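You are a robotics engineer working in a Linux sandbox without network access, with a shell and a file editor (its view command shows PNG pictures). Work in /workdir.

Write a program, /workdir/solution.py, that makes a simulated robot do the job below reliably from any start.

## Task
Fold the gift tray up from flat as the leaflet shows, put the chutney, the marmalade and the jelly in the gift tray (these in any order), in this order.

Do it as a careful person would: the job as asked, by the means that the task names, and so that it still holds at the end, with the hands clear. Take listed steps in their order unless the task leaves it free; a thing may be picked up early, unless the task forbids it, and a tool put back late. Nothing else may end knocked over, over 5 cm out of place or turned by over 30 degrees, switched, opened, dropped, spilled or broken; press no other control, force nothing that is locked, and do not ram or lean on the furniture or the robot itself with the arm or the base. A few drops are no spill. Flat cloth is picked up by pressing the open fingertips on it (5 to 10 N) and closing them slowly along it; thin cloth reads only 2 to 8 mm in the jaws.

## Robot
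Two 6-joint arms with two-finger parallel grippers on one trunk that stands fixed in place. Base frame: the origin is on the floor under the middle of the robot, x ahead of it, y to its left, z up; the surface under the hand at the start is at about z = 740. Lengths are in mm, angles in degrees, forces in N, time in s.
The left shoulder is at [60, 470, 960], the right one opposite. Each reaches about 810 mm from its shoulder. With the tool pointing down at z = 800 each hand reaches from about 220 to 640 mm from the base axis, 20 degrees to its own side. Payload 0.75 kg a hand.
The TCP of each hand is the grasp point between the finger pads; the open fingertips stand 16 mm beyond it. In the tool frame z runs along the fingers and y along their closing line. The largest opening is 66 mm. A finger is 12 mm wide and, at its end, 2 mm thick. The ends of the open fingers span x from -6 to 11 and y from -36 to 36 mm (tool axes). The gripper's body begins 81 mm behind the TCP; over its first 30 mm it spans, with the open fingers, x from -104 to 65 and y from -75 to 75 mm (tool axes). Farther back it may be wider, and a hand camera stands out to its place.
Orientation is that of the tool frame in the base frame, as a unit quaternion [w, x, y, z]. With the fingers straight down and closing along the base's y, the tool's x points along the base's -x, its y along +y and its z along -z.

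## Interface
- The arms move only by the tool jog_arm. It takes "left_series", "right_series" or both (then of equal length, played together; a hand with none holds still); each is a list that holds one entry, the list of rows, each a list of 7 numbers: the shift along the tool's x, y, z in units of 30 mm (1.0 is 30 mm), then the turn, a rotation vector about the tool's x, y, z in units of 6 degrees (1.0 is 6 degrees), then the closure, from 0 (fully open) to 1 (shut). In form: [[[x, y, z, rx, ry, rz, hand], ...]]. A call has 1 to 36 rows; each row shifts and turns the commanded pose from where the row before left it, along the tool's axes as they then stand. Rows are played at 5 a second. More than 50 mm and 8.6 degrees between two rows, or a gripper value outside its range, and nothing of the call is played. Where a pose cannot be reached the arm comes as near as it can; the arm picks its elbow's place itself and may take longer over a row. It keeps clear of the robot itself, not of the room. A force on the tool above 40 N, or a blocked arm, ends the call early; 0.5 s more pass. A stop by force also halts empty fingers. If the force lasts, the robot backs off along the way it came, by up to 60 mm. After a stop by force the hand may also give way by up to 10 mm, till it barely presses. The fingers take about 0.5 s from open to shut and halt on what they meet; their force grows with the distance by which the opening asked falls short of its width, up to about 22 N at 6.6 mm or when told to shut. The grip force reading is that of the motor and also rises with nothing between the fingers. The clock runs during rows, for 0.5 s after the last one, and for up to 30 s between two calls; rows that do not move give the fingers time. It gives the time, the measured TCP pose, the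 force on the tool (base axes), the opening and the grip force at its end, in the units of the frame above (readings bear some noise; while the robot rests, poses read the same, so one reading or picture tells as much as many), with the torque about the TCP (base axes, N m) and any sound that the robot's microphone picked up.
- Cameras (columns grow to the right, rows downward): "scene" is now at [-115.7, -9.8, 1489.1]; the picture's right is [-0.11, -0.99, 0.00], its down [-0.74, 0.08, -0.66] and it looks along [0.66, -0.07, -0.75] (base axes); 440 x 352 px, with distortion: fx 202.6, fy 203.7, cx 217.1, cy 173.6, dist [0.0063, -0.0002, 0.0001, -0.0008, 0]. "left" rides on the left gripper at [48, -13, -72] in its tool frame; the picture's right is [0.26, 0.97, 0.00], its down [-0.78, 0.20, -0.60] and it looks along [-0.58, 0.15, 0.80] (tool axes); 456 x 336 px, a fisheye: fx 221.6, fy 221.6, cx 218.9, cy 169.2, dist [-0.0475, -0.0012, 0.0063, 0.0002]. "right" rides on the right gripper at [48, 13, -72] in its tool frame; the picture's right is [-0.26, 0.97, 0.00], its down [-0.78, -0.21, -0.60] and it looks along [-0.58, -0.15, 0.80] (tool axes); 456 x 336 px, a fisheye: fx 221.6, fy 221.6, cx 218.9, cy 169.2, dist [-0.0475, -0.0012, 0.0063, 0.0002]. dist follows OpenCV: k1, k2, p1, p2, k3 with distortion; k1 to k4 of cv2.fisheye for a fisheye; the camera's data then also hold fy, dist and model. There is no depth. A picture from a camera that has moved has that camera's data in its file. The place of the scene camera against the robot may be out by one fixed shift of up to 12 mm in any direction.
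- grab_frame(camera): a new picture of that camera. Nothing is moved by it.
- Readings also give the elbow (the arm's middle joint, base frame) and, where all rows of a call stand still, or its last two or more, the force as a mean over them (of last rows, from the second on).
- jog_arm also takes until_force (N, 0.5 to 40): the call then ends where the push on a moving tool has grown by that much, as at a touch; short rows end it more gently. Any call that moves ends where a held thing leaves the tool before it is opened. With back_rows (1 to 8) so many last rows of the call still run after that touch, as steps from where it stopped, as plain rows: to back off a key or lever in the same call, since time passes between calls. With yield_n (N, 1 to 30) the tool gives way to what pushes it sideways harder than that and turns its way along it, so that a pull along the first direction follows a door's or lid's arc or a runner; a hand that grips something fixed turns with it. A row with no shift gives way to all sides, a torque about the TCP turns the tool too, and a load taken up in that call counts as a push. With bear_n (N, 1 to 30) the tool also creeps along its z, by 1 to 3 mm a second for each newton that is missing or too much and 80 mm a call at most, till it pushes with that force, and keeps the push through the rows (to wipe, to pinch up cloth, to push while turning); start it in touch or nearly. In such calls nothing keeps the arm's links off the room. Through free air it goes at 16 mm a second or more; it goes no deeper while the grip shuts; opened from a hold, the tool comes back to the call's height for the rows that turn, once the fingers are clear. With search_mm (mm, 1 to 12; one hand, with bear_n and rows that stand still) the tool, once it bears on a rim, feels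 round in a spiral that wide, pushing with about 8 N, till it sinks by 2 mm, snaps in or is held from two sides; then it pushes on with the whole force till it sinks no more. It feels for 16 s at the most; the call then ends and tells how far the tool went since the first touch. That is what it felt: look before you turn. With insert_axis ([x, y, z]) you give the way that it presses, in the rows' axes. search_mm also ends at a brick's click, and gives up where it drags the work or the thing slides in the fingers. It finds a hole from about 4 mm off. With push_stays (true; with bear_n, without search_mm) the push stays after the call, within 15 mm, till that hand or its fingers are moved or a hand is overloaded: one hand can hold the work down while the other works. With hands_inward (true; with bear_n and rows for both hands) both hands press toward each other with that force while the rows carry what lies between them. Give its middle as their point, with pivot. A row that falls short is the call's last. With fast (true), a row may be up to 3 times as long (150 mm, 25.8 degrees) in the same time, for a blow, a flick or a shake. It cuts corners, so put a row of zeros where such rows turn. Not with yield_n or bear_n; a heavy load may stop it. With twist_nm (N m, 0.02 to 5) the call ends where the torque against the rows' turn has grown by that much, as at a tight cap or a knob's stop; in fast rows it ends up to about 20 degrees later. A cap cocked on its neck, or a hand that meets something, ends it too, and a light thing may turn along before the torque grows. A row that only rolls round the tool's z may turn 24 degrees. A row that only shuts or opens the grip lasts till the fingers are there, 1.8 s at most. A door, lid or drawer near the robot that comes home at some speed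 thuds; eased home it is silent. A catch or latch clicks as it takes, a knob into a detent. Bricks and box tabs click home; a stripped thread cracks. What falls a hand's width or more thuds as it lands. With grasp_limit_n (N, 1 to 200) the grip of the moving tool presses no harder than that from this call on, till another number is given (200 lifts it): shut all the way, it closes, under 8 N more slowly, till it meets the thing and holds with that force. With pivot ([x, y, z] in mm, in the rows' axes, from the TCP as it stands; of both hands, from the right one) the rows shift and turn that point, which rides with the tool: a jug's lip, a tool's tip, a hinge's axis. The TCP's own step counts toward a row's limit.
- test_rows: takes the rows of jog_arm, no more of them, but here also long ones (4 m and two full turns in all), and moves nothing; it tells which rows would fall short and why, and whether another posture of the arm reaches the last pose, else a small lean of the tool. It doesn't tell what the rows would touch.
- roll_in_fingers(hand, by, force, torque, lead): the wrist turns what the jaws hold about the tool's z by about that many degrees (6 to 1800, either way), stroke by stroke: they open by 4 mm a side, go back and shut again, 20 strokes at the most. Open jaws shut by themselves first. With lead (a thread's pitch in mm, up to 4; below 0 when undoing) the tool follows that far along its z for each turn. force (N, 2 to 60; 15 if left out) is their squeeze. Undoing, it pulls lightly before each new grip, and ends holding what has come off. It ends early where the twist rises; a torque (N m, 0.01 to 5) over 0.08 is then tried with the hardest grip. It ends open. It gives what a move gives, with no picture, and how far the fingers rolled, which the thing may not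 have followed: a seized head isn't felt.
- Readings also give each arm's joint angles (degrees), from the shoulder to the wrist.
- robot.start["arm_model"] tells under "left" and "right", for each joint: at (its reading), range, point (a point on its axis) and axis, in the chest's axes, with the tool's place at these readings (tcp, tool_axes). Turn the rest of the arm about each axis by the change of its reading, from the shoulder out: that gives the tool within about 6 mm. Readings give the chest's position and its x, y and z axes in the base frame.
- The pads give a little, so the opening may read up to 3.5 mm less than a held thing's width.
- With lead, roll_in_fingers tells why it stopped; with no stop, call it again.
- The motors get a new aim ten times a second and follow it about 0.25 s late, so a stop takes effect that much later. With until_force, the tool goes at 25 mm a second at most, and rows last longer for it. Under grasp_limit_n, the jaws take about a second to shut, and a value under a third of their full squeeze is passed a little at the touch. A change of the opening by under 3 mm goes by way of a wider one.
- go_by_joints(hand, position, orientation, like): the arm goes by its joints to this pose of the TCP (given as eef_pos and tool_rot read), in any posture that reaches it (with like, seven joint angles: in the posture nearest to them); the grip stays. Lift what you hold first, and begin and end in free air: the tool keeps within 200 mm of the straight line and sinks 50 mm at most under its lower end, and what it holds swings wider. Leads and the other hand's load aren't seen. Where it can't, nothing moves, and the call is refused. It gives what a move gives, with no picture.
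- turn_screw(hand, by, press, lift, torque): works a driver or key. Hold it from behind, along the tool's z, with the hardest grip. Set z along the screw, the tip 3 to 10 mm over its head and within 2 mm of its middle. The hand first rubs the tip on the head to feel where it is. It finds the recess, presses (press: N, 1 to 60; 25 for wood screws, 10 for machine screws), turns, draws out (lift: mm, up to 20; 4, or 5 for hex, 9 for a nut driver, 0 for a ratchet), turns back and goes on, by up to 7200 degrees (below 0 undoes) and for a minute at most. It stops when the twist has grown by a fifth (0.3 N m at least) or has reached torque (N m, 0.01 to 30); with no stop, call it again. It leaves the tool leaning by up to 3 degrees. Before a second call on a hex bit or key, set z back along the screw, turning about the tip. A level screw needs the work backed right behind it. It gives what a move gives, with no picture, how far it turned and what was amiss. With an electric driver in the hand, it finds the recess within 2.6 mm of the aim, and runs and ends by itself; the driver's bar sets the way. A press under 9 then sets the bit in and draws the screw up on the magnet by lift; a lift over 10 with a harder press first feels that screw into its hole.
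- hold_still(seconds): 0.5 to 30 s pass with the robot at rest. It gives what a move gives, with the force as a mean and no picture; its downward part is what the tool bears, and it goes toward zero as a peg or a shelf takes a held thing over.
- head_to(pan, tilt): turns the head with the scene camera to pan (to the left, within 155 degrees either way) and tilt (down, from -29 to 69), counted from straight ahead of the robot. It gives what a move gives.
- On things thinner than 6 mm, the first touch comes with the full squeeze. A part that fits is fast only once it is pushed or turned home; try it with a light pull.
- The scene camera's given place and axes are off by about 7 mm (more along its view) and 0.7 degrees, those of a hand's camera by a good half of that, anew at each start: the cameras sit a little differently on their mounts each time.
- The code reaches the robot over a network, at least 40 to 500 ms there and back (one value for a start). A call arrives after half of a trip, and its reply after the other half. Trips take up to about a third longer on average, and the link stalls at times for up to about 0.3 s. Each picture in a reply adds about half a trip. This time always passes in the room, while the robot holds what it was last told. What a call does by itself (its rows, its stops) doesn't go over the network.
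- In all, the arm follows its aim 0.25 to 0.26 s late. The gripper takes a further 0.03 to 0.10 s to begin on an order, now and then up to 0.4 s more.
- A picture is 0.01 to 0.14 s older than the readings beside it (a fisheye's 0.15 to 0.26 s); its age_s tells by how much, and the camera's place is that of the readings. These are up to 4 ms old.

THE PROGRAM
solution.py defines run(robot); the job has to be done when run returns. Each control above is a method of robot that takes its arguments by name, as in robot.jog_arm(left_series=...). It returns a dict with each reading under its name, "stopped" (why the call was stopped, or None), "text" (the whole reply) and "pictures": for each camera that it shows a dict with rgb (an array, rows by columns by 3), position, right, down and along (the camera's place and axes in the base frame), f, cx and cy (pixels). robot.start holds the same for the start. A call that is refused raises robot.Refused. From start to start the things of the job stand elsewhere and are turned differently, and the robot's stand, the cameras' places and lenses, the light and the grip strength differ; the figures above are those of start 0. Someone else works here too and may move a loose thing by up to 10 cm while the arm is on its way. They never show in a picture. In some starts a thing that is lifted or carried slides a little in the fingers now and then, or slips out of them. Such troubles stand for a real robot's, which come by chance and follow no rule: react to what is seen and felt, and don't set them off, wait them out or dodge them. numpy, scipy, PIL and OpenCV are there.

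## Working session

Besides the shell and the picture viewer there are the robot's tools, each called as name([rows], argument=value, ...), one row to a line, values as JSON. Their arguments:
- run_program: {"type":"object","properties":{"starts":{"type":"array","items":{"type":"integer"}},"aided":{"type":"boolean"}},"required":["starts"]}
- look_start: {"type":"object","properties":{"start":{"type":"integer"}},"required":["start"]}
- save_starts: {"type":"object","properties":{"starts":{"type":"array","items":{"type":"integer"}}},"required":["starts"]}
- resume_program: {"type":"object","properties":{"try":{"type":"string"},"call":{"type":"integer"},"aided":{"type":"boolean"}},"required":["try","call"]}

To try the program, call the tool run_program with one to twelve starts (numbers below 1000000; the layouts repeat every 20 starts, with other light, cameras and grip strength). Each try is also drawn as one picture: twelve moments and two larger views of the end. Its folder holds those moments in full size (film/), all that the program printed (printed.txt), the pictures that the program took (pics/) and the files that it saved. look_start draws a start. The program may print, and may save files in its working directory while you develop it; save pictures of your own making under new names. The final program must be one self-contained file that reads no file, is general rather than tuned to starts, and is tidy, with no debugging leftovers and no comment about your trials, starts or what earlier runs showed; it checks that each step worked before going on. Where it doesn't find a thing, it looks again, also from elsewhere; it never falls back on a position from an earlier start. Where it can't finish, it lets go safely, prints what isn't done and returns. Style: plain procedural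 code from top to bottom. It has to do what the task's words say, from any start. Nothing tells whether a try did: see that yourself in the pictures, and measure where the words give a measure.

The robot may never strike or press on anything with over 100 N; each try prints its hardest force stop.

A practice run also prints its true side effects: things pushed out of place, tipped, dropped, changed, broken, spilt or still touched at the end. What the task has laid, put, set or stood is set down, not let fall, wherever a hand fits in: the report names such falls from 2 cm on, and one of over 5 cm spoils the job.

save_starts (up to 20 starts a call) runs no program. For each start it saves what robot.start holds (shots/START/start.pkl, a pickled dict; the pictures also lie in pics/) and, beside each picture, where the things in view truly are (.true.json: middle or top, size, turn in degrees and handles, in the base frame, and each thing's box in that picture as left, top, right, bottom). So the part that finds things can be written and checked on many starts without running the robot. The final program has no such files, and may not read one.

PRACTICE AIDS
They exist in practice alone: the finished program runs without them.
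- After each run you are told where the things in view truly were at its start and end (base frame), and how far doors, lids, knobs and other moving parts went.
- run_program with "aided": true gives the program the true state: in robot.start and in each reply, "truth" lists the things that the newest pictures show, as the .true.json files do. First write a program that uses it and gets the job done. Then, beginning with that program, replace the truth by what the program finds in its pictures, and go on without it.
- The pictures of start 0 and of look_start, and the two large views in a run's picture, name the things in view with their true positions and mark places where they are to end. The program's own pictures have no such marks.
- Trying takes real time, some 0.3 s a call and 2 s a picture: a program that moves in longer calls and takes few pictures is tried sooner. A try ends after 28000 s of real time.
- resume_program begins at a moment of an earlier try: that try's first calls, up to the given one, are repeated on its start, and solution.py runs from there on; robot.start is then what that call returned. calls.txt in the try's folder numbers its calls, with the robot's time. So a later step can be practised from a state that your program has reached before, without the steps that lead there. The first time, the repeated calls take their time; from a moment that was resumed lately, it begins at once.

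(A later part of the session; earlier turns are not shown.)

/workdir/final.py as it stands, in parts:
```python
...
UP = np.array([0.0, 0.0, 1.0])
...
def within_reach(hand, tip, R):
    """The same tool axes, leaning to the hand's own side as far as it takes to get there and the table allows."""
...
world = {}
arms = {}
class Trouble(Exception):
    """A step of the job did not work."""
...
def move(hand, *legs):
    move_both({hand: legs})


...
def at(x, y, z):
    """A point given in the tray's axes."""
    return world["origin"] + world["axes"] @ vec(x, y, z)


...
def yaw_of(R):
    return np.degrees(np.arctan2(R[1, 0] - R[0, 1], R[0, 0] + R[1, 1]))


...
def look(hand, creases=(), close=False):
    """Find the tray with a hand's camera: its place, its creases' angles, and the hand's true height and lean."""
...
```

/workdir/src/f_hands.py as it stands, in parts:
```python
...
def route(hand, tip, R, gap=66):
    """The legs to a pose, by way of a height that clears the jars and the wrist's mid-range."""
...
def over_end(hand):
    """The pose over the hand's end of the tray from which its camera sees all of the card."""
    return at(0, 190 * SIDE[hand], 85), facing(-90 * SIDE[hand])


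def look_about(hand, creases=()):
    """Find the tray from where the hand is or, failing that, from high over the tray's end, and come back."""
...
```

run_program(starts=[368,376,374], aided=true)

```text
start 368: the program ran to its end; ended at 671 s after 261 calls; force stops 0; side effects: none; picture: runs/089_start368/film.png
truly, at the start (base frame, mm): gift tray middle [487.0, -44.0, 741.0], turned 97.0 degrees; chutney middle [372.0, 349.0, 771.0], turned 8.0 degrees; gift tray inside top [483.0, -44.0, 743.0], turned 97.0 degrees; marmalade middle [537.0, -311.0, 771.0], turned 26.0 degrees; jelly middle [322.0, -186.0, 771.0], turned -89.0 degrees; gift tray left back ear middle [425.0, -195.0, 741.0], turned to 0.0 degrees (shut 90.0, open 0.0); gift tray left outer wall middle [505.0, -186.0, 741.0], turned to 0.0 degrees (shut 90.0, open 0.0); gift tray left wall top middle [508.0, -212.0, 741.0], turned to -0.0 degrees (shut 90.0, open 0.0); gift tray back wall middle [406.0, -54.0, 741.0], turned to -0.0 degrees (shut 90.0, open 0.0); gift tray left inner wall middle [511.0, -237.0, 741.0], turned to -0.0 degrees (shut 90.0, open 0.0); gift tray left front ear middle [584.0, -176.0, 741.0], turned to -0.0 degrees (shut 90.0, open 0.0); gift tray right back ear middle [390.0, 88.0, 741.0], turned to -0.0 degrees (shut 90.0, open 0.0); gift tray front wall middle [568.0, -34.0, 741.0], turned to -0.0 degrees (shut 90.0, open 0.0); gift tray right wall top middle [466.0, 124.0, 741.0], turned to -0.0 degrees (shut 90.0, open 0.0); gift tray right outer wall middle [469.0, 99.0, 741.0], turned to 0.0 degrees (shut 90.0, open 0.0); gift tray right inner wall middle [463.0, 150.0, 741.0], turned to -0.0 degrees (shut 90.0, open 0.0)
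truly, at the end (base frame, mm): gift tray middle [393.0, 2.0, 741.0], turned 93.0 degrees; chutney middle [372.0, 349.0, 771.0], turned 8.0 degrees; gift tray inside top [389.0, 2.0, 743.0], turned 93.0 degrees; marmalade middle [532.0, -344.0, 771.0], turned 21.0 degrees; jelly middle [363.0, -328.0, 771.0], turned -109.0 degrees; gift tray right wall top middle [386.0, 120.0, 786.0], turned to 93.7 degrees (shut 90.0, open 0.0); gift tray right outer wall middle [386.0, 123.0, 764.0], turned to 89.3 degrees (shut 90.0, open 0.0); gift tray right inner wall middle [386.0, 116.0, 764.0], turned to 85.4 degrees (shut 90.0, open 0.0); gift tray front wall middle [453.0, 6.0, 764.0], turned to 85.8 degrees (shut 90.0, open 0.0); gift tray back wall middle [332.0, -1.0, 764.0], turned to 85.8 degrees (shut 90.0, open 0.0); gift tray left front ear middle [434.0, -112.0, 765.0], turned to 91.4 degrees (shut 90.0, open 0.0); gift tray left back ear middle [364.0, -119.0, 765.0], turned to 84.6 degrees (shut 90.0, open 0.0); gift tray left outer wall middle [401.0, -141.0, 742.0], turned to 0.7 degrees (shut 90.0, open 0.0); gift tray left inner wall middle [404.0, -192.0, 742.0], turned to -0.0 degrees (shut 90.0, open 0.0); gift tray left wall top middle [402.0, -167.0, 742.0], turned to 0.0 degrees (shut 90.0, open 0.0); leaflet middle [747.0, -7.0, 873.0], turned -93.0 degrees
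truly, parts that move: gift tray left back ear turns from 90 (shut) to 0 (open) degrees: 0 at the start, -74.4 to 162.9 on the way, 84.6 at the end; gift tray left outer wall turns from 90 (shut) to 0 (open) degrees: 0 at the start, 0 to 2.7 on the way, 0.7 at the end; gift tray left wall top turns from 90 (shut) to 0 (open) degrees: -0 at the start, -0 to -0 on the way, 0 at the end; gift tray back wall turns from 90 (shut) to 0 (open) degrees: -0 at the start, -0 to 159.7 on the way, 85.8 at the end; gift tray left inner wall turns from 90 (shut) to 0 (open) degrees: -0 at the start, -0 to -0 on the way, -0 at the end; gift tray left front ear turns from 90 (shut) to 0 (open) degrees: -0 at the start, -74.3 to 172 on the way, 91.4 at the end; gift tray right back ear turns from 90 (shut) to 0 (open) degrees: -0 at the start, -74.4 to 166.6 on the way, 89.4 at the end; gift tray front wall turns from 90 (shut) to 0 (open) degrees: -0 at the start, -0 to 159.6 on the way, 85.8 at the end
loosen the far wall: not done yet

start 376: the program ran to its end; ended at 993 s after 362 calls; force stops 4, the hardest at 40 N; side effects: none; picture: runs/089_start376/film.png
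truly, at the start (base frame, mm): gift tray middle [479.0, -101.0, 741.0], turned -90.0 degrees; chutney middle [476.0, 433.0, 771.0], turned 82.0 degrees; gift tray inside top [483.0, -101.0, 743.0], turned -90.0 degrees; marmalade middle [663.0, -235.0, 771.0], turned 56.0 degrees; jelly middle [519.0, -345.0, 771.0], turned 169.0 degrees; gift tray left front ear middle [399.0, 43.0, 741.0], turned to -0.0 degrees (shut 90.0, open 0.0); gift tray left inner wall middle [480.0, 94.0, 741.0], turned to -0.0 degrees (shut 90.0, open 0.0); gift tray left wall top middle [479.0, 69.0, 741.0], turned to -0.0 degrees (shut 90.0, open 0.0); gift tray left outer wall middle [479.0, 43.0, 741.0], turned to 0.0 degrees (shut 90.0, open 0.0); gift tray front wall middle [397.0, -100.0, 741.0], turned to -0.0 degrees (shut 90.0, open 0.0); gift tray right front ear middle [397.0, -243.0, 741.0], turned to 0.0 degrees (shut 90.0, open 0.0); gift tray right outer wall middle [478.0, -244.0, 741.0], turned to 0.0 degrees (shut 90.0, open 0.0); gift tray left back ear middle [560.0, 42.0, 741.0], turned to 0.0 degrees (shut 90.0, open 0.0); gift tray right wall top middle [478.0, -270.0, 741.0], turned to -0.0 degrees (shut 90.0, open 0.0); gift tray right inner wall middle [477.0, -295.0, 741.0], turned to -0.0 degrees (shut 90.0, open 0.0); gift tray back wall middle [560.0, -101.0, 741.0], turned to -0.0 degrees (shut 90.0, open 0.0)
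truly, at the end (base frame, mm): gift tray middle [449.0, 15.0, 741.0], turned -101.0 degrees; chutney middle [476.0, 433.0, 771.0], turned 82.0 degrees; gift tray inside top [453.0, 14.0, 743.0], turned -101.0 degrees; marmalade middle [663.0, -235.0, 771.0], turned 56.0 degrees; jelly middle [624.0, -344.0, 771.0], turned 164.0 degrees; gift tray left front ear middle [403.0, 163.0, 764.0], turned to -42.2 degrees (shut 90.0, open 0.0); gift tray right inner wall middle [411.0, -176.0, 742.0], turned to -0.1 degrees (shut 90.0, open 0.0); gift tray left inner wall middle [487.0, 206.0, 742.0], turned to 0.0 degrees (shut 90.0, open 0.0); gift tray right wall top middle [416.0, -151.0, 742.0], turned to -0.0 degrees (shut 90.0, open 0.0); gift tray left wall top middle [482.0, 181.0, 742.0], turned to -0.1 degrees (shut 90.0, open 0.0); gift tray right front ear middle [349.0, -104.0, 764.0], turned to -42.3 degrees (shut 90.0, open 0.0); gift tray right outer wall middle [421.0, -126.0, 742.0], turned to 0.7 degrees (shut 90.0, open 0.0); gift tray left outer wall middle [477.0, 156.0, 742.0], turned to 0.2 degrees (shut 90.0, open 0.0); gift tray right back ear middle [496.0, -135.0, 761.0], turned to -34.2 degrees (shut 90.0, open 0.0); gift tray left back ear middle [550.0, 137.0, 761.0], turned to -32.5 degrees (shut 90.0, open 0.0)
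truly, parts that move: gift tray left front ear turns from 90 (shut) to 0 (open) degrees: -0 at the start, -76.3 to 0.2 on the way, -42.2 at the end; gift tray left inner wall turns from 90 (shut) to 0 (open) degrees: -0 at the start, -0 to 0.4 on the way, 0 at the end; gift tray left wall top turns from 90 (shut) to 0 (open) degrees: -0 at the start, -0.3 to -0 on the way, -0.1 at the end; gift tray left outer wall turns from 90 (shut) to 0 (open) degrees: 0 at the start, -0.1 to 2.2 on the way, 0.2 at the end; gift tray front wall turns from 90 (shut) to 0 (open) degrees: -0 at the start, -0.1 to 159.2 on the way, 94.5 at the end; gift tray right front ear turns from 90 (shut) to 0 (open) degrees: 0 at the start, -76.3 to 0.2 on the way, -42.3 at the end; gift tray right outer wall turns from 90 (shut) to 0 (open) degrees: 0 at the start, 0 to 2.7 on the way, 0.7 at the end; gift tray left back ear turns from 90 (shut) to 0 (open) degrees: 0 at the start, -68.3 to 0.1 on the way, -32.5 at the end
raise the near wall: stopped in row 36 (left hand): the force on the tool passed its limit at 40 N (the readin
raise the near wall: stopped in row 26 (left hand): the force on the tool passed its limit at 40 N (the readin
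raise the near wall: stopped in row 26 (left hand): the force on the tool passed its limit at 40 N (the readin
raise the near wall: stopped in row 25 (left hand): the force on the tool passed its limit at 40 N (the readin

start 374: the program ran to its end; ended at 417 s after 170 calls; force stops 0; side effects: none; picture: runs/089_start374/film.png
truly, at the start (base frame, mm): gift tray middle [491.0, -179.0, 741.0], turned -80.0 degrees; chutney middle [434.0, 73.0, 771.0], turned 75.0 degrees; gift tray inside top [495.0, -178.0, 743.0], turned -80.0 degrees; marmalade middle [345.0, -353.0, 771.0], turned 4.0 degrees; jelly middle [288.0, -150.0, 771.0], turned -35.0 degrees; gift tray left front ear middle [388.0, -52.0, 741.0], turned to -0.0 degrees (shut 90.0, open 0.0); gift tray left inner wall middle [458.0, 13.0, 741.0], turned to -0.0 degrees (shut 90.0, open 0.0); gift tray left wall top middle [462.0, -12.0, 741.0], turned to -0.0 degrees (shut 90.0, open 0.0); gift tray left outer wall middle [467.0, -37.0, 741.0], turned to 0.0 degrees (shut 90.0, open 0.0); gift tray left back ear middle [546.0, -24.0, 741.0], turned to 0.0 degrees (shut 90.0, open 0.0); gift tray front wall middle [411.0, -193.0, 741.0], turned to -0.0 degrees (shut 90.0, open 0.0); gift tray right front ear middle [437.0, -333.0, 741.0], turned to 0.0 degrees (shut 90.0, open 0.0); gift tray right outer wall middle [516.0, -320.0, 741.0], turned to 0.0 degrees (shut 90.0, open 0.0); gift tray right wall top middle [520.0, -346.0, 741.0], turned to -0.0 degrees (shut 90.0, open 0.0); gift tray right inner wall middle [524.0, -371.0, 741.0], turned to -0.0 degrees (shut 90.0, open 0.0); gift tray back wall middle [572.0, -165.0, 741.0], turned to -0.0 degrees (shut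 90.0, open 0.0)
truly, at the end (base frame, mm): gift tray middle [394.0, 1.0, 741.0], turned -90.0 degrees; chutney middle [392.0, 341.0, 771.0], turned 100.0 degrees; gift tray inside top [398.0, 1.0, 743.0], turned -90.0 degrees; marmalade middle [288.0, -351.0, 771.0], turned 7.0 degrees; jelly middle [482.0, 301.0, 771.0], turned -48.0 degrees; gift tray left inner wall middle [393.0, 196.0, 743.0], turned to 0.2 degrees (shut 90.0, open 0.0); gift tray left wall top middle [393.0, 171.0, 742.0], turned to 0.3 degrees (shut 90.0, open 0.0); gift tray left outer wall middle [393.0, 145.0, 742.0], turned to 0.9 degrees (shut 90.0, open 0.0); gift tray left front ear middle [314.0, 144.0, 747.0], turned to 0.4 degrees (shut 90.0, open 0.0); gift tray left back ear middle [472.0, 145.0, 749.0], turned to 0.1 degrees (shut 90.0, open 0.0); gift tray front wall middle [313.0, 1.0, 747.0], turned to 14.7 degrees (shut 90.0, open 0.0); gift tray back wall middle [474.0, 2.0, 750.0], turned to 21.0 degrees (shut 90.0, open 0.0); gift tray right outer wall middle [394.0, -142.0, 742.0], turned to 0.9 degrees (shut 90.0, open 0.0); gift tray right front ear middle [314.0, -142.0, 747.0], turned to 0.1 degrees (shut 90.0, open 0.0); gift tray right inner wall middle [394.0, -193.0, 743.0], turned to -0.0 degrees (shut 90.0, open 0.0); gift tray right back ear middle [473.0, -141.0, 749.0], turned to 0.2 degrees (shut 90.0, open 0.0)
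truly, parts that move: gift tray left front ear turns from 90 (shut) to 0 (open) degrees: -0 at the start, -0 to 0.4 on the way, 0.4 at the end; gift tray left inner wall turns from 90 (shut) to 0 (open) degrees: -0 at the start, -0 to 0.3 on the way, 0.2 at the end; gift tray left wall top turns from 90 (shut) to 0 (open) degrees: -0 at the start, -0.2 to 0.3 on the way, 0.3 at the end; gift tray left outer wall turns from 90 (shut) to 0 (open) degrees: 0 at the start, 0 to 3 on the way, 0.9 at the end; gift tray left back ear turns from 90 (shut) to 0 (open) degrees: 0 at the start, 0 to 0.1 on the way, 0.1 at the end; gift tray front wall turns from 90 (shut) to 0 (open) degrees: -0 at the start, -0.1 to 45.2 on the way, 14.7 at the end; gift tray right front ear turns from 90 (shut) to 0 (open) degrees: 0 at the start, 0 to 0.1 on the way, 0.1 at the end; gift tray right outer wall turns from 90 (shut) to 0 (open) degrees: 0 at the start, 0 to 3.6 on the way, 0.9 at the end
```

```bash
cd /workdir && cp final.py solution.py; for R in $(ls runs | tail -3); do echo $R; grep -v "^#" runs/$R/log.txt | grep "==\|SLIDE\|PRINT\|FAILED\|END\|survey\|Error\|Trace" | cut -c1-90; done
```

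```text
089_start368
== loosen the far wall call 2 t=1
  survey 1 err[30 -4 -1] depth 264 [28  1] [-14   9] [21 -5] 
  SLIDE
  survey 13 err[-3 -1 -1] depth 186 [-3  1] [-43  12] [-2 -4] 
PRINT loosen the far wall: not done yet
  survey 18 err[-2 -2  0] depth 186 [-3  1] [-43  12] [-2 -4] 
== loosen the near wall call 103 t=215
  survey 24 err[-3 -2  0] depth 189 [-3  1] [-43  12] [-2 -4] 
== raise the far wall call 124 t=275
  survey 29 err[-2 -2  0] depth 188 [-3  1] [-43  12] [-2 -4] 
== raise the near wall call 144 t=327
  survey 34 err[-5 -2 -1] depth 184 [-3  1] [-43  12] [-2 -4] 
== fold the left ears in call 164 t=379
  survey 39 err[-5 -2 -1] depth 192 [-3  1] [-43  12] [-2 -4] 
== fold the right ears in call 183 t=448
  survey 43 err[-6 -3 -1] depth 190 [-3  1] [-43  12] [-2 -4] 
== loosen the left end call 202 t=518
  survey 47 err[ 9 -6 -2] depth 190 [-3  1] [-43  12] [-2 -4] 
  SLIDE
  survey 51 err[-4 -3 -1] depth 168 [-3  1] [-43  12] [-2 -4] 
== roll the left end in call 227 t=583
  survey 54 err[-5 -4 -1] depth 172 [-3  1] [-43  12] [-2 -4] 
== seat the left end call 250 t=647
  survey 58 err[-6 -3 -1] depth 172 [-3  1] [-43  12] [-2 -4] 
== stop call 261
END t=670 N=86 F=86 nr=85 nl=89 fr=91 fl=90 Ro=1 Rr=0 Ri=-0 Lo=89 Lr=94 Li=85
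089_start374
== loosen the far wall call 2 t=2
  survey 1 err[10 -1  0] depth 264 [ 8 -2] [3 2] [7 2] 
  SLIDE
  survey 17 err[1 3 0] depth 176 [2 3] [-2  3] [ 2 -2] 
  SLIDE
  survey 21 err[1 4 0] depth 165 [2 3] [-2  3] [ 2 -2] 
== loosen the near wall call 141 t=322
  survey 26 err[2 3 0] depth 167 [2 3] [-2  3] [ 2 -2] 
== stop call 170
END t=416 N=15 F=21 nr=0 nl=0 fr=0 fl=0 Ro=1 Rr=-0 Ri=-0 Lo=1 Lr=0 Li=0
089_start376
== loosen the far wall call 2 t=1
  survey 1 err[ 6 20 -1] depth 150 [ 6 19] [ 0 21] [ 2 22] 
  SLIDE
  survey 9 err[-1  0  0] depth 105 [ 6 19] [ 0 21] [ 2 -2] 
  SLIDE
  survey 13 err[-1  0  0] depth 97 [ 6 19] [ 0 21] [ 2 -2] 
== loosen the near wall call 93 t=238
  survey 18 err[-1 -1  0] depth 99 [ 6 19] [ 0 21] [ 2 -2] 
== raise the far wall call 122 t=328
  survey 23 err[-3  1  0] depth 101 [ 6 19] [ 0 21] [ 2 -2] 
  SLIDE
  survey 27 err[-1  0  0] depth 93 [ 6 19] [ 0 21] [ 2 -2] 
== raise the near wall call 172 t=473
  survey 32 err[0 0 0] depth 90 [ 6 19] [ 0 21] [ 2 -2] 
PRINT raise the near wall: stopped in row 36 (left hand): the force on the tool passed its
  survey 36 err[ 7 19  0] depth 112 [ 6 19] [ 0 21] [ 2 -2] 
  SLIDE
  survey 40 err[-2  0  0] depth 96 [ 6 19] [ 0 21] [ 2 -2] 
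PRINT raise the near wall: stopped in row 26 (left hand): the force on the tool passed its
  survey 45 err[-17  23   5] depth 122 [ 6 19] [ 0 21] [-24  25] 
  SLIDE
  survey 49 err[-1  0  0] depth 98 [ 6 19] [ 0 21] [-9  2] 
PRINT raise the near wall: stopped in row 26 (left hand): the force on the tool passed its
  survey 54 err[-8 20  5] depth 113 [ 6 19] [ 0 21] [-9  2] 
  SLIDE
  survey 58 err[-1  0  0] depth 97 [ 6 19] [ 0 21] [-9  2] 
PRINT raise the near wall: stopped in row 25 (left hand): the force on the tool passed its
  survey 63 err[-16  22   3] depth 120 [ 6 19] [ 0 21] [-23  24] 
  SLIDE
END t=993 N=94 F=84 nr=-42 nl=-42 fr=-34 fl=-32 Ro=1 Rr=-0 Ri=-0 Lo=0 Lr=-0 Li=0
```

```bash
cd /workdir; ls; cmp final.py solution.py && echo same; wc final.py; ls runs | tail -8
```

```text
__pycache__
cm.py
col.py
dry.py
e.py
ed.py
ends.py
final.py
final_082.py
final_087.py
fing.py
fing2.py
geo.py
jarsnaps.pkl
jl.py
last.sh
lg.sh
lib.py
ly.py
lying.pkl
mk.sh
mkstage.py
mont.py
old
ortho.py
pics
pv.py
r1.txt
r2.txt
rect.py
rs.sh
runs
sc.py
shots
solution.py
src
src_037
src_040
src_043
src_048
src_055
src_059
src_070
src_074
src_082
src_087
start0
sv.py
sysid.py
sysid2.py
t1.py
t10.py
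t11.py
t12.py
t13.py
t14.py
t15.py
t16.py
t17.py
t18.py
t19.py
t2.py
t20.py
t21.py
t22.py
t23.py
t24.py
t25.py
t26.py
t27.py
t28.py
t29.py
t3.py
t30.py
t31.py
t32.py
t33.py
t34.py
t35.py
t36.py
t37.py
t38.py
t39.py
t4.py
t40.py
t41.py
t42.py
t43.py
t44.py
t45.py
t46.py
t47.py
t48.py
t49.py
t5.py
t50.py
t51.py
t52.py
t53.py
t54.py
t55.py
t56.py
t57.py
t58.py
t59.py
t6.py
t60.py
t61.py
t62.py
t63.py
t7.py
t8.py
t9.py
top.py
top2.py
v
same
 1600 10558 76356 final.py
087_start376
087_start379
087_start385
088_start368
088_start376
089_start368
089_start374
089_start376
```

```bash
cd /workdir; cat mk.sh; grep -n "def look_about" -A45 final.py; diff final_087.py final.py
```

```text
# sh mk.sh [STOP-prefix] [RESUME tuple]
cat src/a_kin.py src/b_move.py src/c_cam.py src/d_model.py src/e_look.py src/f_hands.py src/g_jars.py src/h_room.py src/i_fold.py src/j_main.py > final.py
cat final.py src/x_dev.py > solution.py
echo "STOP = '$1'" >> solution.py
echo "RESUME = ${2:-None}" >> solution.py
[ -n "$3" ] && cat src/$3.py >> solution.py
python3 -m py_compile solution.py
851:def look_about(hand, creases=()):
852-    """Find the tray from where the hand is or, failing that, from high over the tray's end, and come back."""
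853-    with suppress(Trouble):
854-        return look(hand, creases)
855-    here, (tip, R) = arms[hand]["goal"], over_end(hand)
856-    move(hand, *route(hand, tip + 20 * UP, within_reach(hand, tip + 20 * UP, R)))
857-    look(hand, creases)
858-    move(hand, *route(hand, *here))
859-    with suppress(Trouble):
860-        look(hand, creases)
861-
862-
863-def hover(hand, tip, R):
864-    """Go to a pose over the tray and find the tray from there."""
865-    origin, axes = world["origin"], world["axes"]
866-    move(hand, *route(hand, tip, R))
867-    look_about(hand)
868-    if np.linalg.norm(world["origin"] - origin) > 45 or abs(yaw_of(axes.T @ world["axes"])) > 12:
869-        raise Trouble("the tray has been moved")
870-
871-
872-def touch(hand, tip, force):
873-    """Lower the fingertips on what lies at this point, take that for their true height, and press."""
874-    move(hand, to(tip + 3 * UP, step=4), to(tip - 2 * UP, push=-6 * UP, rows=4), to())
875-    above = true_pose(hand)[0][2] - tip[2]
876-    if above > 12:
877-        raise Trouble(f"something is under the {hand} hand")
878-    if above > -5:
879-        correct(hand, arms[hand]["shift"] - above * UP, arms[hand]["twist"])
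880-        rest_at(hand, tip)
881-    move(hand, to(tip, push=-force * UP, rows=2))
882-
883-
884-def hold(hand, x, y, force, lean_x=0, lean_y=30):
885-    """Press the card to the table with closed fingers."""
886-    R = within_reach(hand, at(x, y, 0), rot("y", lean_x) @ rot("x", -lean_y * SIDE[hand]) @ DOWN)
887-    hover(hand, at(x, y, 75), R)
888-    move(hand, to(at(x, y, 60), within_reach(hand, at(x, y, 0), R), 0, rows=3), to(at(x, y, 15), step=12))
889-    touch(hand, at(x, y, CARD), force)
890-
891-
892-def inspect(hand, creases=()):
893-    """Let the tray go and measure these creases."""
894-    move_both({hand: route(hand, *over_end(hand)), OTHER[hand]: route_aside(OTHER[hand])})
895-    world.pop("yaw", None)
896-    look_about(hand, creases)
845a846,862
> def over_end(hand):
>     """The pose over the hand's end of the tray from which its camera sees all of the card."""
>     return at(0, 190 * SIDE[hand], 85), facing(-90 * SIDE[hand])
> 
> 
> def look_about(hand, creases=()):
>     """Find the tray from where the hand is or, failing that, from high over the tray's end, and come back."""
>     with suppress(Trouble):
>         return look(hand, creases)
>     here, (tip, R) = arms[hand]["goal"], over_end(hand)
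>     move(hand, *route(hand, tip + 20 * UP, within_reach(hand, tip + 20 * UP, R)))
>     look(hand, creases)
>     move(hand, *route(hand, *here))
>     with suppress(Trouble):
>         look(hand, creases)
> 
> 
850c867
<     look(hand)
---
>     look_about(hand)
875,879d891
< def over_end(hand):
<     """The pose over the hand's end of the tray from which its camera sees all of the card."""
<     return at(0, 190 * SIDE[hand], 85), facing(-90 * SIDE[hand])
< 
< 
884c896
<     look(hand, creases)
---
>     look_about(hand, creases)
1263c1275,1277
<         if "origin" not in world or apart(origin, world["origin"]) > 35 or abs(yaw_of(axes.T @ world["axes"])) > 8:
---
>         # The picture is off by a steady amount, so it counts for less where it shows the tray just as before.
>         limit = 80 if apart(origin, world["sighted"].get("tray", 0 * UP)) < 25 else 40
>         if "origin" not in world or apart(origin, world["origin"]) > limit or abs(yaw_of(axes.T @ world["axes"])) > 8:
1274c1288
<         world["sighted"].update(feet)
---
>         world["sighted"].update(feet, tray=origin)
```

```bash
cd /workdir; ls runs/089_start376; grep -n "near wall\|Trouble\|stop" runs/089_start376/printed.txt | head -20; wc runs/089_start376/log.txt; grep -n "def raise_wall" -A70 final.py
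```

```text
calls.txt
data.pkl
film
film.png
log.txt
pics
printed.txt
snap_001.pkl
snap_002.pkl
snap_003.pkl
snap_004.pkl
snap_005.pkl
snap_006.pkl
snap_007.pkl
snap_008.pkl
snap_009.pkl
snap_010.pkl
snap_011.pkl
snap_012.pkl
snap_013.pkl
snap_014.pkl
snap_015.pkl
snap_016.pkl
snap_017.pkl
snap_018.pkl
snap_019.pkl
snap_020.pkl
snap_021.pkl
snap_022.pkl
snap_023.pkl
snap_024.pkl
snap_025.pkl
snap_026.pkl
snap_027.pkl
snap_028.pkl
snap_029.pkl
snap_030.pkl
snap_031.pkl
snap_032.pkl
snap_033.pkl
snap_034.pkl
snap_035.pkl
snap_036.pkl
snap_037.pkl
snap_038.pkl
snap_039.pkl
snap_040.pkl
snap_041.pkl
snap_042.pkl
snap_043.pkl
snap_044.pkl
snap_045.pkl
snap_046.pkl
snap_047.pkl
snap_048.pkl
snap_049.pkl
snap_050.pkl
snap_051.pkl
snap_052.pkl
snap_053.pkl
snap_054.pkl
snap_055.pkl
snap_056.pkl
snap_057.pkl
snap_058.pkl
snap_059.pkl
snap_060.pkl
snap_061.pkl
snap_062.pkl
snap_063.pkl
solution.py
stage122.pkl
stage172.pkl
stage2.pkl
stage93.pkl
1:raise the near wall: stopped in row 36 (left hand): the force on the tool passed its limit at 40 N (the readin
2:raise the near wall: stopped in row 26 (left hand): the force on the tool passed its limit at 40 N (the readin
3:raise the near wall: stopped in row 26 (left hand): the force on the tool passed its limit at 40 N (the readin
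4:raise the near wall: stopped in row 25 (left hand): the force on the tool passed its limit at 40 N (the readin
  404  4828 21908 runs/089_start376/log.txt
1357:def raise_wall(sx):
1358-    """Sweep a long wall up and far over the floor, so that it springs back to upright."""
1359-    y, lever = (80, 35) if sx > 0 else (35, 38)
1360-    hold("right", 1 - 3 * sx, y - 77, 20, lean_x=0 if sx > 0 else 7, lean_y=32)
1361-    R = within_reach("left", at(80 * sx, y, 0), facing(90, 10, 22) if sx > 0 else facing(82, -13, 18))
1362-    first = max(9, angle("wall", sx))
1363-    finger_beside_edge(sx, y, R, 2)
1364-    inward, overlap = -sx * world["axes"][:, 0], min(11, WALL * np.sin(np.radians(first)))
1365-
1366-    def sweep(a, effort=1, rows=1):
1367-        c, s = np.cos(np.radians(a)), np.sin(np.radians(a))
1368-        out, z = (WALL * c + 1.5 * s - overlap / 3, WALL * s - overlap) if a < 72 else (lever * c + 1.5 * s, lever * s - 1.5 * c)
1369-        force = (4.5 + 0.35 * max(0, a - 127)) * (s * inward + c * UP)
1370-        return to(pad_at(sx * (HALF_WIDTH + out), y, z, sx, R), push=effort * force + 3 * max(0, 1 - a / 50) * inward, rows=rows)
1371-
1372-    angles = np.r_[np.arange(first, 100, 6), np.arange(100, 164, 3), 163, 163]
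1373-    move("left", to(sweep(first)["tip"] - 8 * inward, push=0 * UP, rows=2, step=10), sweep(first, 0, rows=4))
1374-    move_both({"left": [sweep(a) for a in angles],
1375-               "right": [to(push=-22 * UP - 4 * np.sin(np.radians(max(a, 90))) * min(1, a / 50) * inward) for a in angles]})
1376-    if true_pose("left")[0][2] > sweep(163)["tip"][2] + 7:
1377-        move("left", sweep(163, 1.4, rows=4), to(rows=2))
1378-    move("left", *[sweep(a, 0) for a in np.linspace(160, 90, 6)], to(pad_at(sx * (HALF_WIDTH + 17), y, 40, sx, R)))
1379-    expect(("wall", sx), 85)
1380-    expect(("ear", sx, -1), -36, -36)
1381-    world["sweeps"][sx] += 1
1382-
1383-
1384-def wall_is_up(sx):
1385-    """A wall that leans outward is swept again; a little more lean is put up with after each sweep."""
1386-    return world["sweeps"][sx] and angle("wall", sx) > max(75, 82.5 - 2 * world["sweeps"][sx])
1387-
1388-
1389-def nudge_wall(hand, sx):
1390-    """Push a long wall upright again after the sweep of an ear has pressed it outward."""
1391-    y = 100 * SIDE[hand]
1392-    R = within_reach(hand, at(88 * sx, y, 35), facing(0, 0, 8 * SIDE[hand]))
1393-    move(hand, to(at(90 * sx, y, 90), R, 0, step=25), to(at(90 * sx, y, 35), step=12), to(at(66 * sx, y, 35), step=5),
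1394-         to(push=-1.5 * sx * world["axes"][:, 0], rows=2), to(), to(at(80 * sx, y, 40), push=0 * UP, step=8), to(at(80 * sx, y, 90), step=15))
1395-
1396-
1397-def fold_ears(hand):
1398-    """Sweep the two ears at the hand's end far in, so that they spring back to lie across the end."""
1399-    sy = SIDE[hand]
1400-    hold(OTHER[hand], 0, -20 * sy, 15)
1401-    hover(hand, *over_end(hand))
1402-
1403-    def sweep(sx, a, z=13, clear=0, step=8):
1404-        along, off, lean = [np.interp(a, [-50, 0, 45, 90, 130, 170], values)
1405-                            for values in ([40, 43, 42, 38, 34, 30], [12, 7, 8, 13, 17, 11], [3, 14, 16, 6, 0, 0])]
1406-        c, s = np.cos(np.radians(a)), np.sin(np.radians(a))
1407-        tip = at(sx * (62 - along * s + (off + clear) * c), sy * (EAR_CREASE + along * c + (off + clear) * s), z)
1408-        return to(tip, within_reach(hand, tip, facing(0, sx * lean, sy * lean)), 0, step=step)
1409-
1410-    for sx in (1, -1):
1411-        if not ear_is_in(sx, sy):
1412-            move(hand, sweep(sx, -50, 80, 8, 30), sweep(sx, -50, 14, 8, 12))
1413-            move(hand, *[sweep(sx, a, np.interp(a, [45, 120], [14, 10])) for a in np.linspace(-50, 172, 21)], to())
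1414-            move(hand, *[sweep(sx, a) for a in np.linspace(156, 90, 5)], sweep(sx, 80, 80, 0, 12))
1415-            expect(("ear", sx, sy), 88)
1416-            nudge_wall(hand, sx)
1417-
1418-
1419-def ear_is_in(sx, sy):
1420-    return angle("ear", sx, sy) > 70
1421-
1422-
1423-def loosen_end(hand):
1424-    """Break an end wall's crease: take the near wall and tip the tray up on that end."""
1425-    sy = SIDE[hand]
1426-    hover(hand, at(-35, 130 * sy, 90), facing(-90 * sy))
1427-    grip, R, pivot = at(-59.5, 78 * sy, 7), facing(-90 * sy, 0, -10 * sy), at(0, HALF_LENGTH * sy, 0)
```

```bash
cd /workdir; cat runs/089_start376/printed.txt | cut -c1-330; grep -n "near wall" runs/089_start376/log.txt | head; awk '/raise the near wall/{f=1} f' runs/089_start376/log.txt | cut -c1-200 | head -70
```

```text
raise the near wall: stopped in row 36 (left hand): the force on the tool passed its limit at 40 N (the readin
raise the near wall: stopped in row 26 (left hand): the force on the tool passed its limit at 40 N (the readin
raise the near wall: stopped in row 26 (left hand): the force on the tool passed its limit at 40 N (the readin
raise the near wall: stopped in row 25 (left hand): the force on the tool passed its limit at 40 N (the readin
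103:== loosen the near wall call 93 t=238
191:== raise the near wall call 172 t=473
215:PRINT raise the near wall: stopped in row 36 (left hand): the force on the tool passed its limit at 40 N (the readings are from after the stop); the commanded pose is now the measured one
274:PRINT raise the near wall: stopped in row 26 (left hand): the force on the tool passed its limit at 40 N (the readings are from after the stop); the commanded pose is now the measured one
333:PRINT raise the near wall: stopped in row 26 (left hand): the force on the tool passed its limit at 40 N (the readings are from after the stop); the commanded pose is now the measured one
395:PRINT raise the near wall: stopped in row 25 (left hand): the force on the tool passed its limit at 40 N (the readings are from after the stop); the commanded pose is now the measured one
== raise the near wall call 172 t=473
#173 look_round:1 l[-102 417 219] e[3 1 -1] w66 r[-133 -445 222] e[-3 -2 2] w66 | 
  survey 32 err[0 0 0] depth 90 [ 6 19] [ 0 21] [ 2 -2] 
#175 hover:3 r[3 -43 74] e[-1 -1 -1] w66 | 
#176 look_about:5 r[1 -190 108] e[1 0 3] w66 | 
  look 33 r 212 0.95 err[ 1 -5  0] dz1.3 tw [ 0.4 -1.5] 
#178 look_about:7 r[2 -37 74] e[-1 -1 -1] w66 | 
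#179 hold:4 r[5 -41 17] e[1 1 2] w0 | 
#180 touch:2 r[7 -40 7] e[3 2 6] w0 | 
#181 touch:9 r[7 -40 3] e[3 2 0] w0 | 
  touch r 3.6
#182 hover:3 l[-72 30 76] e[1 -1 -2] w66 | 
#183 look_about:5 l[3 188 103] e[3 -2 -2] w66 | 
#184 look_about:5 l[2 188 103] e[2 -2 -2] w66 | 
  look 34 l 124 0.90 err[-1  1  0] dz0.7 tw [ 5.1 -1.4] 
#186 look_about:7 l[-70 27 91] e[0 1 12] w66 | 
#187 look_about:7 l[-69 26 77] e[1 0 -2] w66 | 
#188 finger_beside_edge:3 l[-79 32 21] e[2 1 -2] w66 | 
  look 35 l 90 0.91 err[ 6 20  0] dz-1.7 tw [ 4.4 -1.4] 
#190 touch:2 l[-79 36 -1] e[-1 6 -8] w66 | 
#191 touch:9 l[-79 36 3] e[-1 6 -6] w66 | 
  touch l 0.0
#192 raise_wall:16 l[-66 31 8] e[3 1 -1] w66 | 
#193 raise_wall:17 l[4 31 30] e[-5 1 9] w66 r[-1 -67 3] e[2 -2 0] w0 | N=149 nr=-43 nl=-43 @[422 15 -4] !! ['stopped in row 36 (left hand): the force on the tool passed its limit at 40 N (the readings
PRINT raise the near wall: stopped in row 36 (left hand): the force on the tool passed its limit at 40 N (the readings are from after the stop); the commanded pose is now the measured one
#194 take_stock:5 l[3 31 32] e[-1 0 1] w66 | N=146 nr=-34 nl=-34 
#195 let_go:7 l[3 31 32] e[-1 0 2] w66 | nr=-30 nl=-30 
#196 take_stock:5 r[0 -67 4] e[0 0 0] w0 | nr=-29 nl=-29 
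#197 let_go:9 l[4 29 104] e[0 -2 -1] w66 | N=82 nr=-18 nl=-18 @[440 12 -11] 
#198 let_go:9 r[1 -67 107] e[1 0 2] w0 | 
#199 look_round:1 l[-107 400 221] e[1 0 1] w66 r[-144 -460 222] e[-1 0 2] w66 | 
  survey 36 err[ 7 19  0] depth 112 [ 6 19] [ 0 21] [ 2 -2] 
  SLIDE
#201 hover:3 l[-1 57 76] e[-1 -3 1] w66 | 
#202 look_about:5 l[1 190 104] e[1 0 -1] w66 | 
  look 37 l 144 0.88 err[-2  0  0] dz1.3 tw [ 4.7 -1.5] nr=0(-18) nl=0(-18)
#204 look_about:7 l[5 79 75] e[0 -1 0] w66 | 
#205 hold:4 l[1 58 16] e[1 -2 1] w0 | 
#206 touch:2 l[3 57 11] e[3 -3 10] w0 | 
#207 touch:9 l[3 57 3] e[3 -3 0] w0 | 
  touch l 8.2
#208 hover:3 r[0 -59 74] e[0 1 -1] w66 | 
#209 look_about:5 r[0 -188 106] e[0 2 1] w66 | 
  look 38 r 164 0.82 err[ 0 -5  0] dz1.5 tw [ 0.7 -1.3] nr=0(-18) nl=0(-18)
#211 look_about:7 r[-6 -56 74] e[-1 -1 -1] w66 | 
#212 hold:4 r[-1 -60 15] e[-1 0 0] w0 | 
#213 touch:2 r[-1 -62 5] e[-1 -2 4] w0 | 
#214 touch:9 r[-1 -62 3] e[-1 -2 0] w0 | 
  touch r 1.5
#215 slide_tray:17 l[-33 69 3] e[1 5 0] w0 r[-10 -59 3] e[-3 -1 0] w0 | @[425 20 -6] 
#216 slide_tray:26 l[-34 69 3] e[0 0 0] w0 r[-10 -59 3] e[0 0 0] w0 | 
#217 inspect:2 l[0 189 85] e[0 -1 0] w66 r[-121 -447 222] e[-1 -1 2] w66 | 
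#218 look_about:5 l[1 189 106] e[1 -1 1] w66 | 
  look 39 l 149 0.88 err[-2  0  0] dz1.2 tw [ 4.9 -1.6] nr=0(-18) nl=0(-18)
#220 look_about:7 l[-24 184 86] e[1 -1 1] w66 | 
#221 look_round:1 l[-167 394 221] e[1 0 1] w66 r[-74 -462 222] e[-2 -1 2] w66 | 
  survey 40 err[-2  0  0] depth 96 [ 6 19] [ 0 21] [ 2 -2] 
#223 inspect:2 l[0 190 84] e[0 0 -1] w66 r[-74 -462 222] e[-2 -1 2] w66 | 
#224 look_about:5 l[1 189 105] e[1 -1 0] w66 | 
  look 41 l 142 0.86 err[-2 -1  0] dz1.1 tw [ 4.4 -1.6] N=80(82) F=83(84) nr=0(-18) nl=0(-18)
#226 look_about:7 l[0 189 84] e[0 -1 -1] w66 | 
#227 hover:3 r[3 -42 74] e[-1 0 -1] w66 | 
#228 look_about:5 r[0 -190 105] e[0 0 0] w66 | 
  look 42 r 203 0.87 err[ 0 -5  0] dz1.5 tw [ 0.6 -1.3] nr=0(-18) nl=0(-18)
#230 look_about:7 r[2 -38 74] e[0 0 -1] w66 | 
#231 hold:4 r[4 -41 16] e[0 1 1] w0 | 
#232 touch:2 r[6 -40 7] e[2 2 6] w0 | 
#233 touch:9 r[6 -40 3] e[2 2 0] w0 | 
  touch r 3.8
#234 hover:3 l[-72 30 91] e[0 0 12] w66 | 
```

```bash
cd /workdir; ls runs | grep -i "start\(16\|116\|136\|156\|176\|216\|236\|256\|276\|316\|336\|376\)$"; for d in runs/*_start{116,136,156,176,216,236,256,276}; do [ -f $d/log.txt ] && { echo $d; awk '/== raise the near wall/{f=1;n=0} f&&n++<16' $d/log.txt | grep "look\|raise_wall" | cut -c1-170 | head -6; }; done 2>/dev/null | tail -40
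```

```text
004_start16
037_start16
040_start16
041_start16
043_start156
044_start156
045_start156
047_start156
056_start216
056_start236
057_start236
058_start156
058_start216
058_start236
058_start256
059_start236
059_start256
059_start276
066_start236
067_start216
068_start216
070_start316
081_start336
087_start376
088_start376
089_start376
  look 33 r 83 0.99 err[-2 -1  0] dz0.6 tw [ 0.3 -1.5] 
  look 34 l 125 1.00 err[3 9 0] dz-3.2 tw [ 3.7 -1.8] 
  look 35 l 98 0.98 err[ 5 12  1] dz-4.1 tw [ 3.6 -1.8] 
runs/058_start216
#139 look_round:1 l[-121 416 221] e[-1 -1 1] w66 r[-127 -445 217] e[-2 -1 -3] w66 | 
  look 33 r 129 0.91 err[ 0 -2  0] dz-0.1 tw [-0.3 -2.1] 
  look 34 l 114 0.94 err[3 7 0] dz-2.7 tw [ 3.7 -1.7] 
  look 35 l 104 0.97 err[5 8 0] dz-3.9 tw [ 3.4 -1.7] 
runs/067_start216
runs/068_start216
#172 look_round:1 l[-111 420 219] e[-4 -2 -1] w66 r[-139 -439 219] e[-3 -1 -1] w66 | 
  look 40 l 218 0.95 err[7 2 3] dz-0.6 tw [ 3.8 -1.7] 
  look 41 r 103 0.93 err[ 0 -1  0] dz-0.1 tw [-0.2 -2.2] 
runs/057_start236
runs/058_start236
#115 look_round:1 l[-111 417 220] e[1 -2 0] w66 r[-127 -441 221] e[-1 0 1] w66 | 
  look 29 r 126 0.89 err[-1 -2  0] dz-0.5 tw [ 0.3 -2.4] 
  look 30 l 124 0.95 err[ 2  9 -1] dz-1.1 tw [ 3.9 -1.5] 
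  look 31 l 101 0.93 err[ 5 12  0] dz-1.9 tw [ 3.8 -1.6] 
runs/059_start236
#113 look_round:1 l[-112 421 222] e[0 1 2] w66 r[-128 -440 222] e[-2 -1 2] w66 | 
  look 29 r 125 0.93 err[-1 -1  0] dz-0.2 tw [ 0.4 -2.5] 
  look 30 l 125 0.95 err[ 2 10 -1] dz-1.1 tw [ 4.  -1.4] 
  look 31 l 99 0.92 err[ 5 13  0] dz-1.8 tw [ 3.9 -1.5] 
runs/066_start236
runs/058_start256
#133 look_round:1 l[-127 414 219] e[-1 -1 -1] w66 r[-124 -446 220] e[-3 -1 0] w66 | 
  look 33 r 122 0.97 err[ 0 -1  0] dz1.7 tw [ 0.8 -1.8] 
  look 34 l 131 0.99 err[ 4 12  1] dz-3.0 tw [ 3.9 -1.5] 
  look 35 l 98 0.97 err[ 7 14  1] dz-3.6 tw [ 3.8 -1.4] 
runs/059_start256
#136 look_round:1 l[-131 416 222] e[-2 2 2] w66 r[-123 -449 221] e[-1 -3 1] w66 | 
  look 33 r 114 0.97 err[ 0 -2  0] dz1.4 tw [ 0.8 -1.7] 
  look 34 l 128 0.99 err[ 3 10  0] dz-2.9 tw [ 3.9 -1.5] 
  look 35 l 98 0.97 err[ 6 13  1] dz-3.9 tw [ 3.7 -1.3] 
runs/059_start276
#137 look_round:1 l[-125 413 221] e[-1 -3 1] w66 r[-121 -444 220] e[-1 0 0] w66 | 
  look 33 r 93 0.95 err[-1  0  1] dz1.4 tw [ 0.4 -1.8] 
  look 34 l 127 0.97 err[ 4 11  0] dz-2.3 tw [ 3.7 -1.7] 
  look 35 l 93 0.94 err[ 7 13  1] dz-3.4 tw [ 3.5 -1.8] 
```

```bash
cd /workdir; cp -r src src_089; python3 - <<'E'
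import re
p='src/f_hands.py'
s=open(p).read()
old=s[s.index('def look_about'):s.index('def touch')]
new='''def look_about(hand, creases=(), rough=False):
    """Find the tray from where the hand is. Failing that, look from high over the tray's end, which does for rough work."""
    with suppress(Trouble):
        return look(hand, creases)
    here, (tip, R) = arms[hand]["goal"], over_end(hand)
    move(hand, *route(hand, tip + 20 * UP, within_reach(hand, tip + 20 * UP, R)))
    look(hand, creases)
    move(hand, *route(hand, *here))
    try:
        look(hand, creases)
    except Trouble:
        if not rough:
            raise


def hover(hand, tip, R, rough=False):
    """Go to a pose over the tray and find the tray from there."""
    origin, axes = world["origin"], world["axes"]
    move(hand, *route(hand, tip, R))
    look_about(hand, rough=rough)
    if np.linalg.norm(world["origin"] - origin) > 45 or abs(yaw_of(axes.T @ world["axes"])) > 12:
        raise Trouble("the tray has been moved")


'''
s=s.replace(old,new)
assert s.count("hover(hand, at(x, y, 75), R)")==1
s=s.replace("hover(hand, at(x, y, 75), R)","hover(hand, at(x, y, 75), R, rough=True)")
assert s.count("    look_about(hand, creases)\n")==1
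s=s.replace("    look_about(hand, creases)\n","    look_about(hand, creases, rough=True)\n")
open(p,'w').write(s)
E
sh mk.sh ""; cp final.py solution.py; python3 -m py_compile solution.py; python3 -m pyflakes solution.py 2>&1 | head; diff final_087.py solution.py; grep -n "look_about\|hover(" solution.py
```

```text
python3.13: No module named pyflakes
846c846,866
< def hover(hand, tip, R):
---
> def over_end(hand):
>     """The pose over the hand's end of the tray from which its camera sees all of the card."""
>     return at(0, 190 * SIDE[hand], 85), facing(-90 * SIDE[hand])
> 
> 
> def look_about(hand, creases=(), rough=False):
>     """Find the tray from where the hand is. Failing that, look from high over the tray's end, which does for rough work."""
>     with suppress(Trouble):
>         return look(hand, creases)
>     here, (tip, R) = arms[hand]["goal"], over_end(hand)
>     move(hand, *route(hand, tip + 20 * UP, within_reach(hand, tip + 20 * UP, R)))
>     look(hand, creases)
>     move(hand, *route(hand, *here))
>     try:
>         look(hand, creases)
>     except Trouble:
>         if not rough:
>             raise
> 
> 
> def hover(hand, tip, R, rough=False):
850c870
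<     look(hand)
---
>     look_about(hand, rough=rough)
870c890
<     hover(hand, at(x, y, 75), R)
---
>     hover(hand, at(x, y, 75), R, rough=True)
875,879d894
< def over_end(hand):
<     """The pose over the hand's end of the tray from which its camera sees all of the card."""
<     return at(0, 190 * SIDE[hand], 85), facing(-90 * SIDE[hand])
< 
< 
884c899
<     look(hand, creases)
---
>     look_about(hand, creases, rough=True)
1263c1278,1280
<         if "origin" not in world or apart(origin, world["origin"]) > 35 or abs(yaw_of(axes.T @ world["axes"])) > 8:
---
>         # The picture is off by a steady amount, so it counts for less where it shows the tray just as before.
>         limit = 80 if apart(origin, world["sighted"].get("tray", 0 * UP)) < 25 else 40
>         if "origin" not in world or apart(origin, world["origin"]) > limit or abs(yaw_of(axes.T @ world["axes"])) > 8:
1274c1291
<         world["sighted"].update(feet)
---
>         world["sighted"].update(feet, tray=origin)
851:def look_about(hand, creases=(), rough=False):
866:def hover(hand, tip, R, rough=False):
870:    look_about(hand, rough=rough)
890:    hover(hand, at(x, y, 75), R, rough=True)
899:    look_about(hand, creases, rough=True)
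1329:    hover("left", pad_at(104 * side, y, 70, side, R), R)
1404:    hover(hand, *over_end(hand))
1429:    hover(hand, at(-35, 130 * sy, 90), facing(-90 * sy))
1446:    hover(hand, *over_end(hand))
1453:            hover(hand, *over_end(hand))
1503:    hover(hand, at(0, 115 * sy, 75), R)
```

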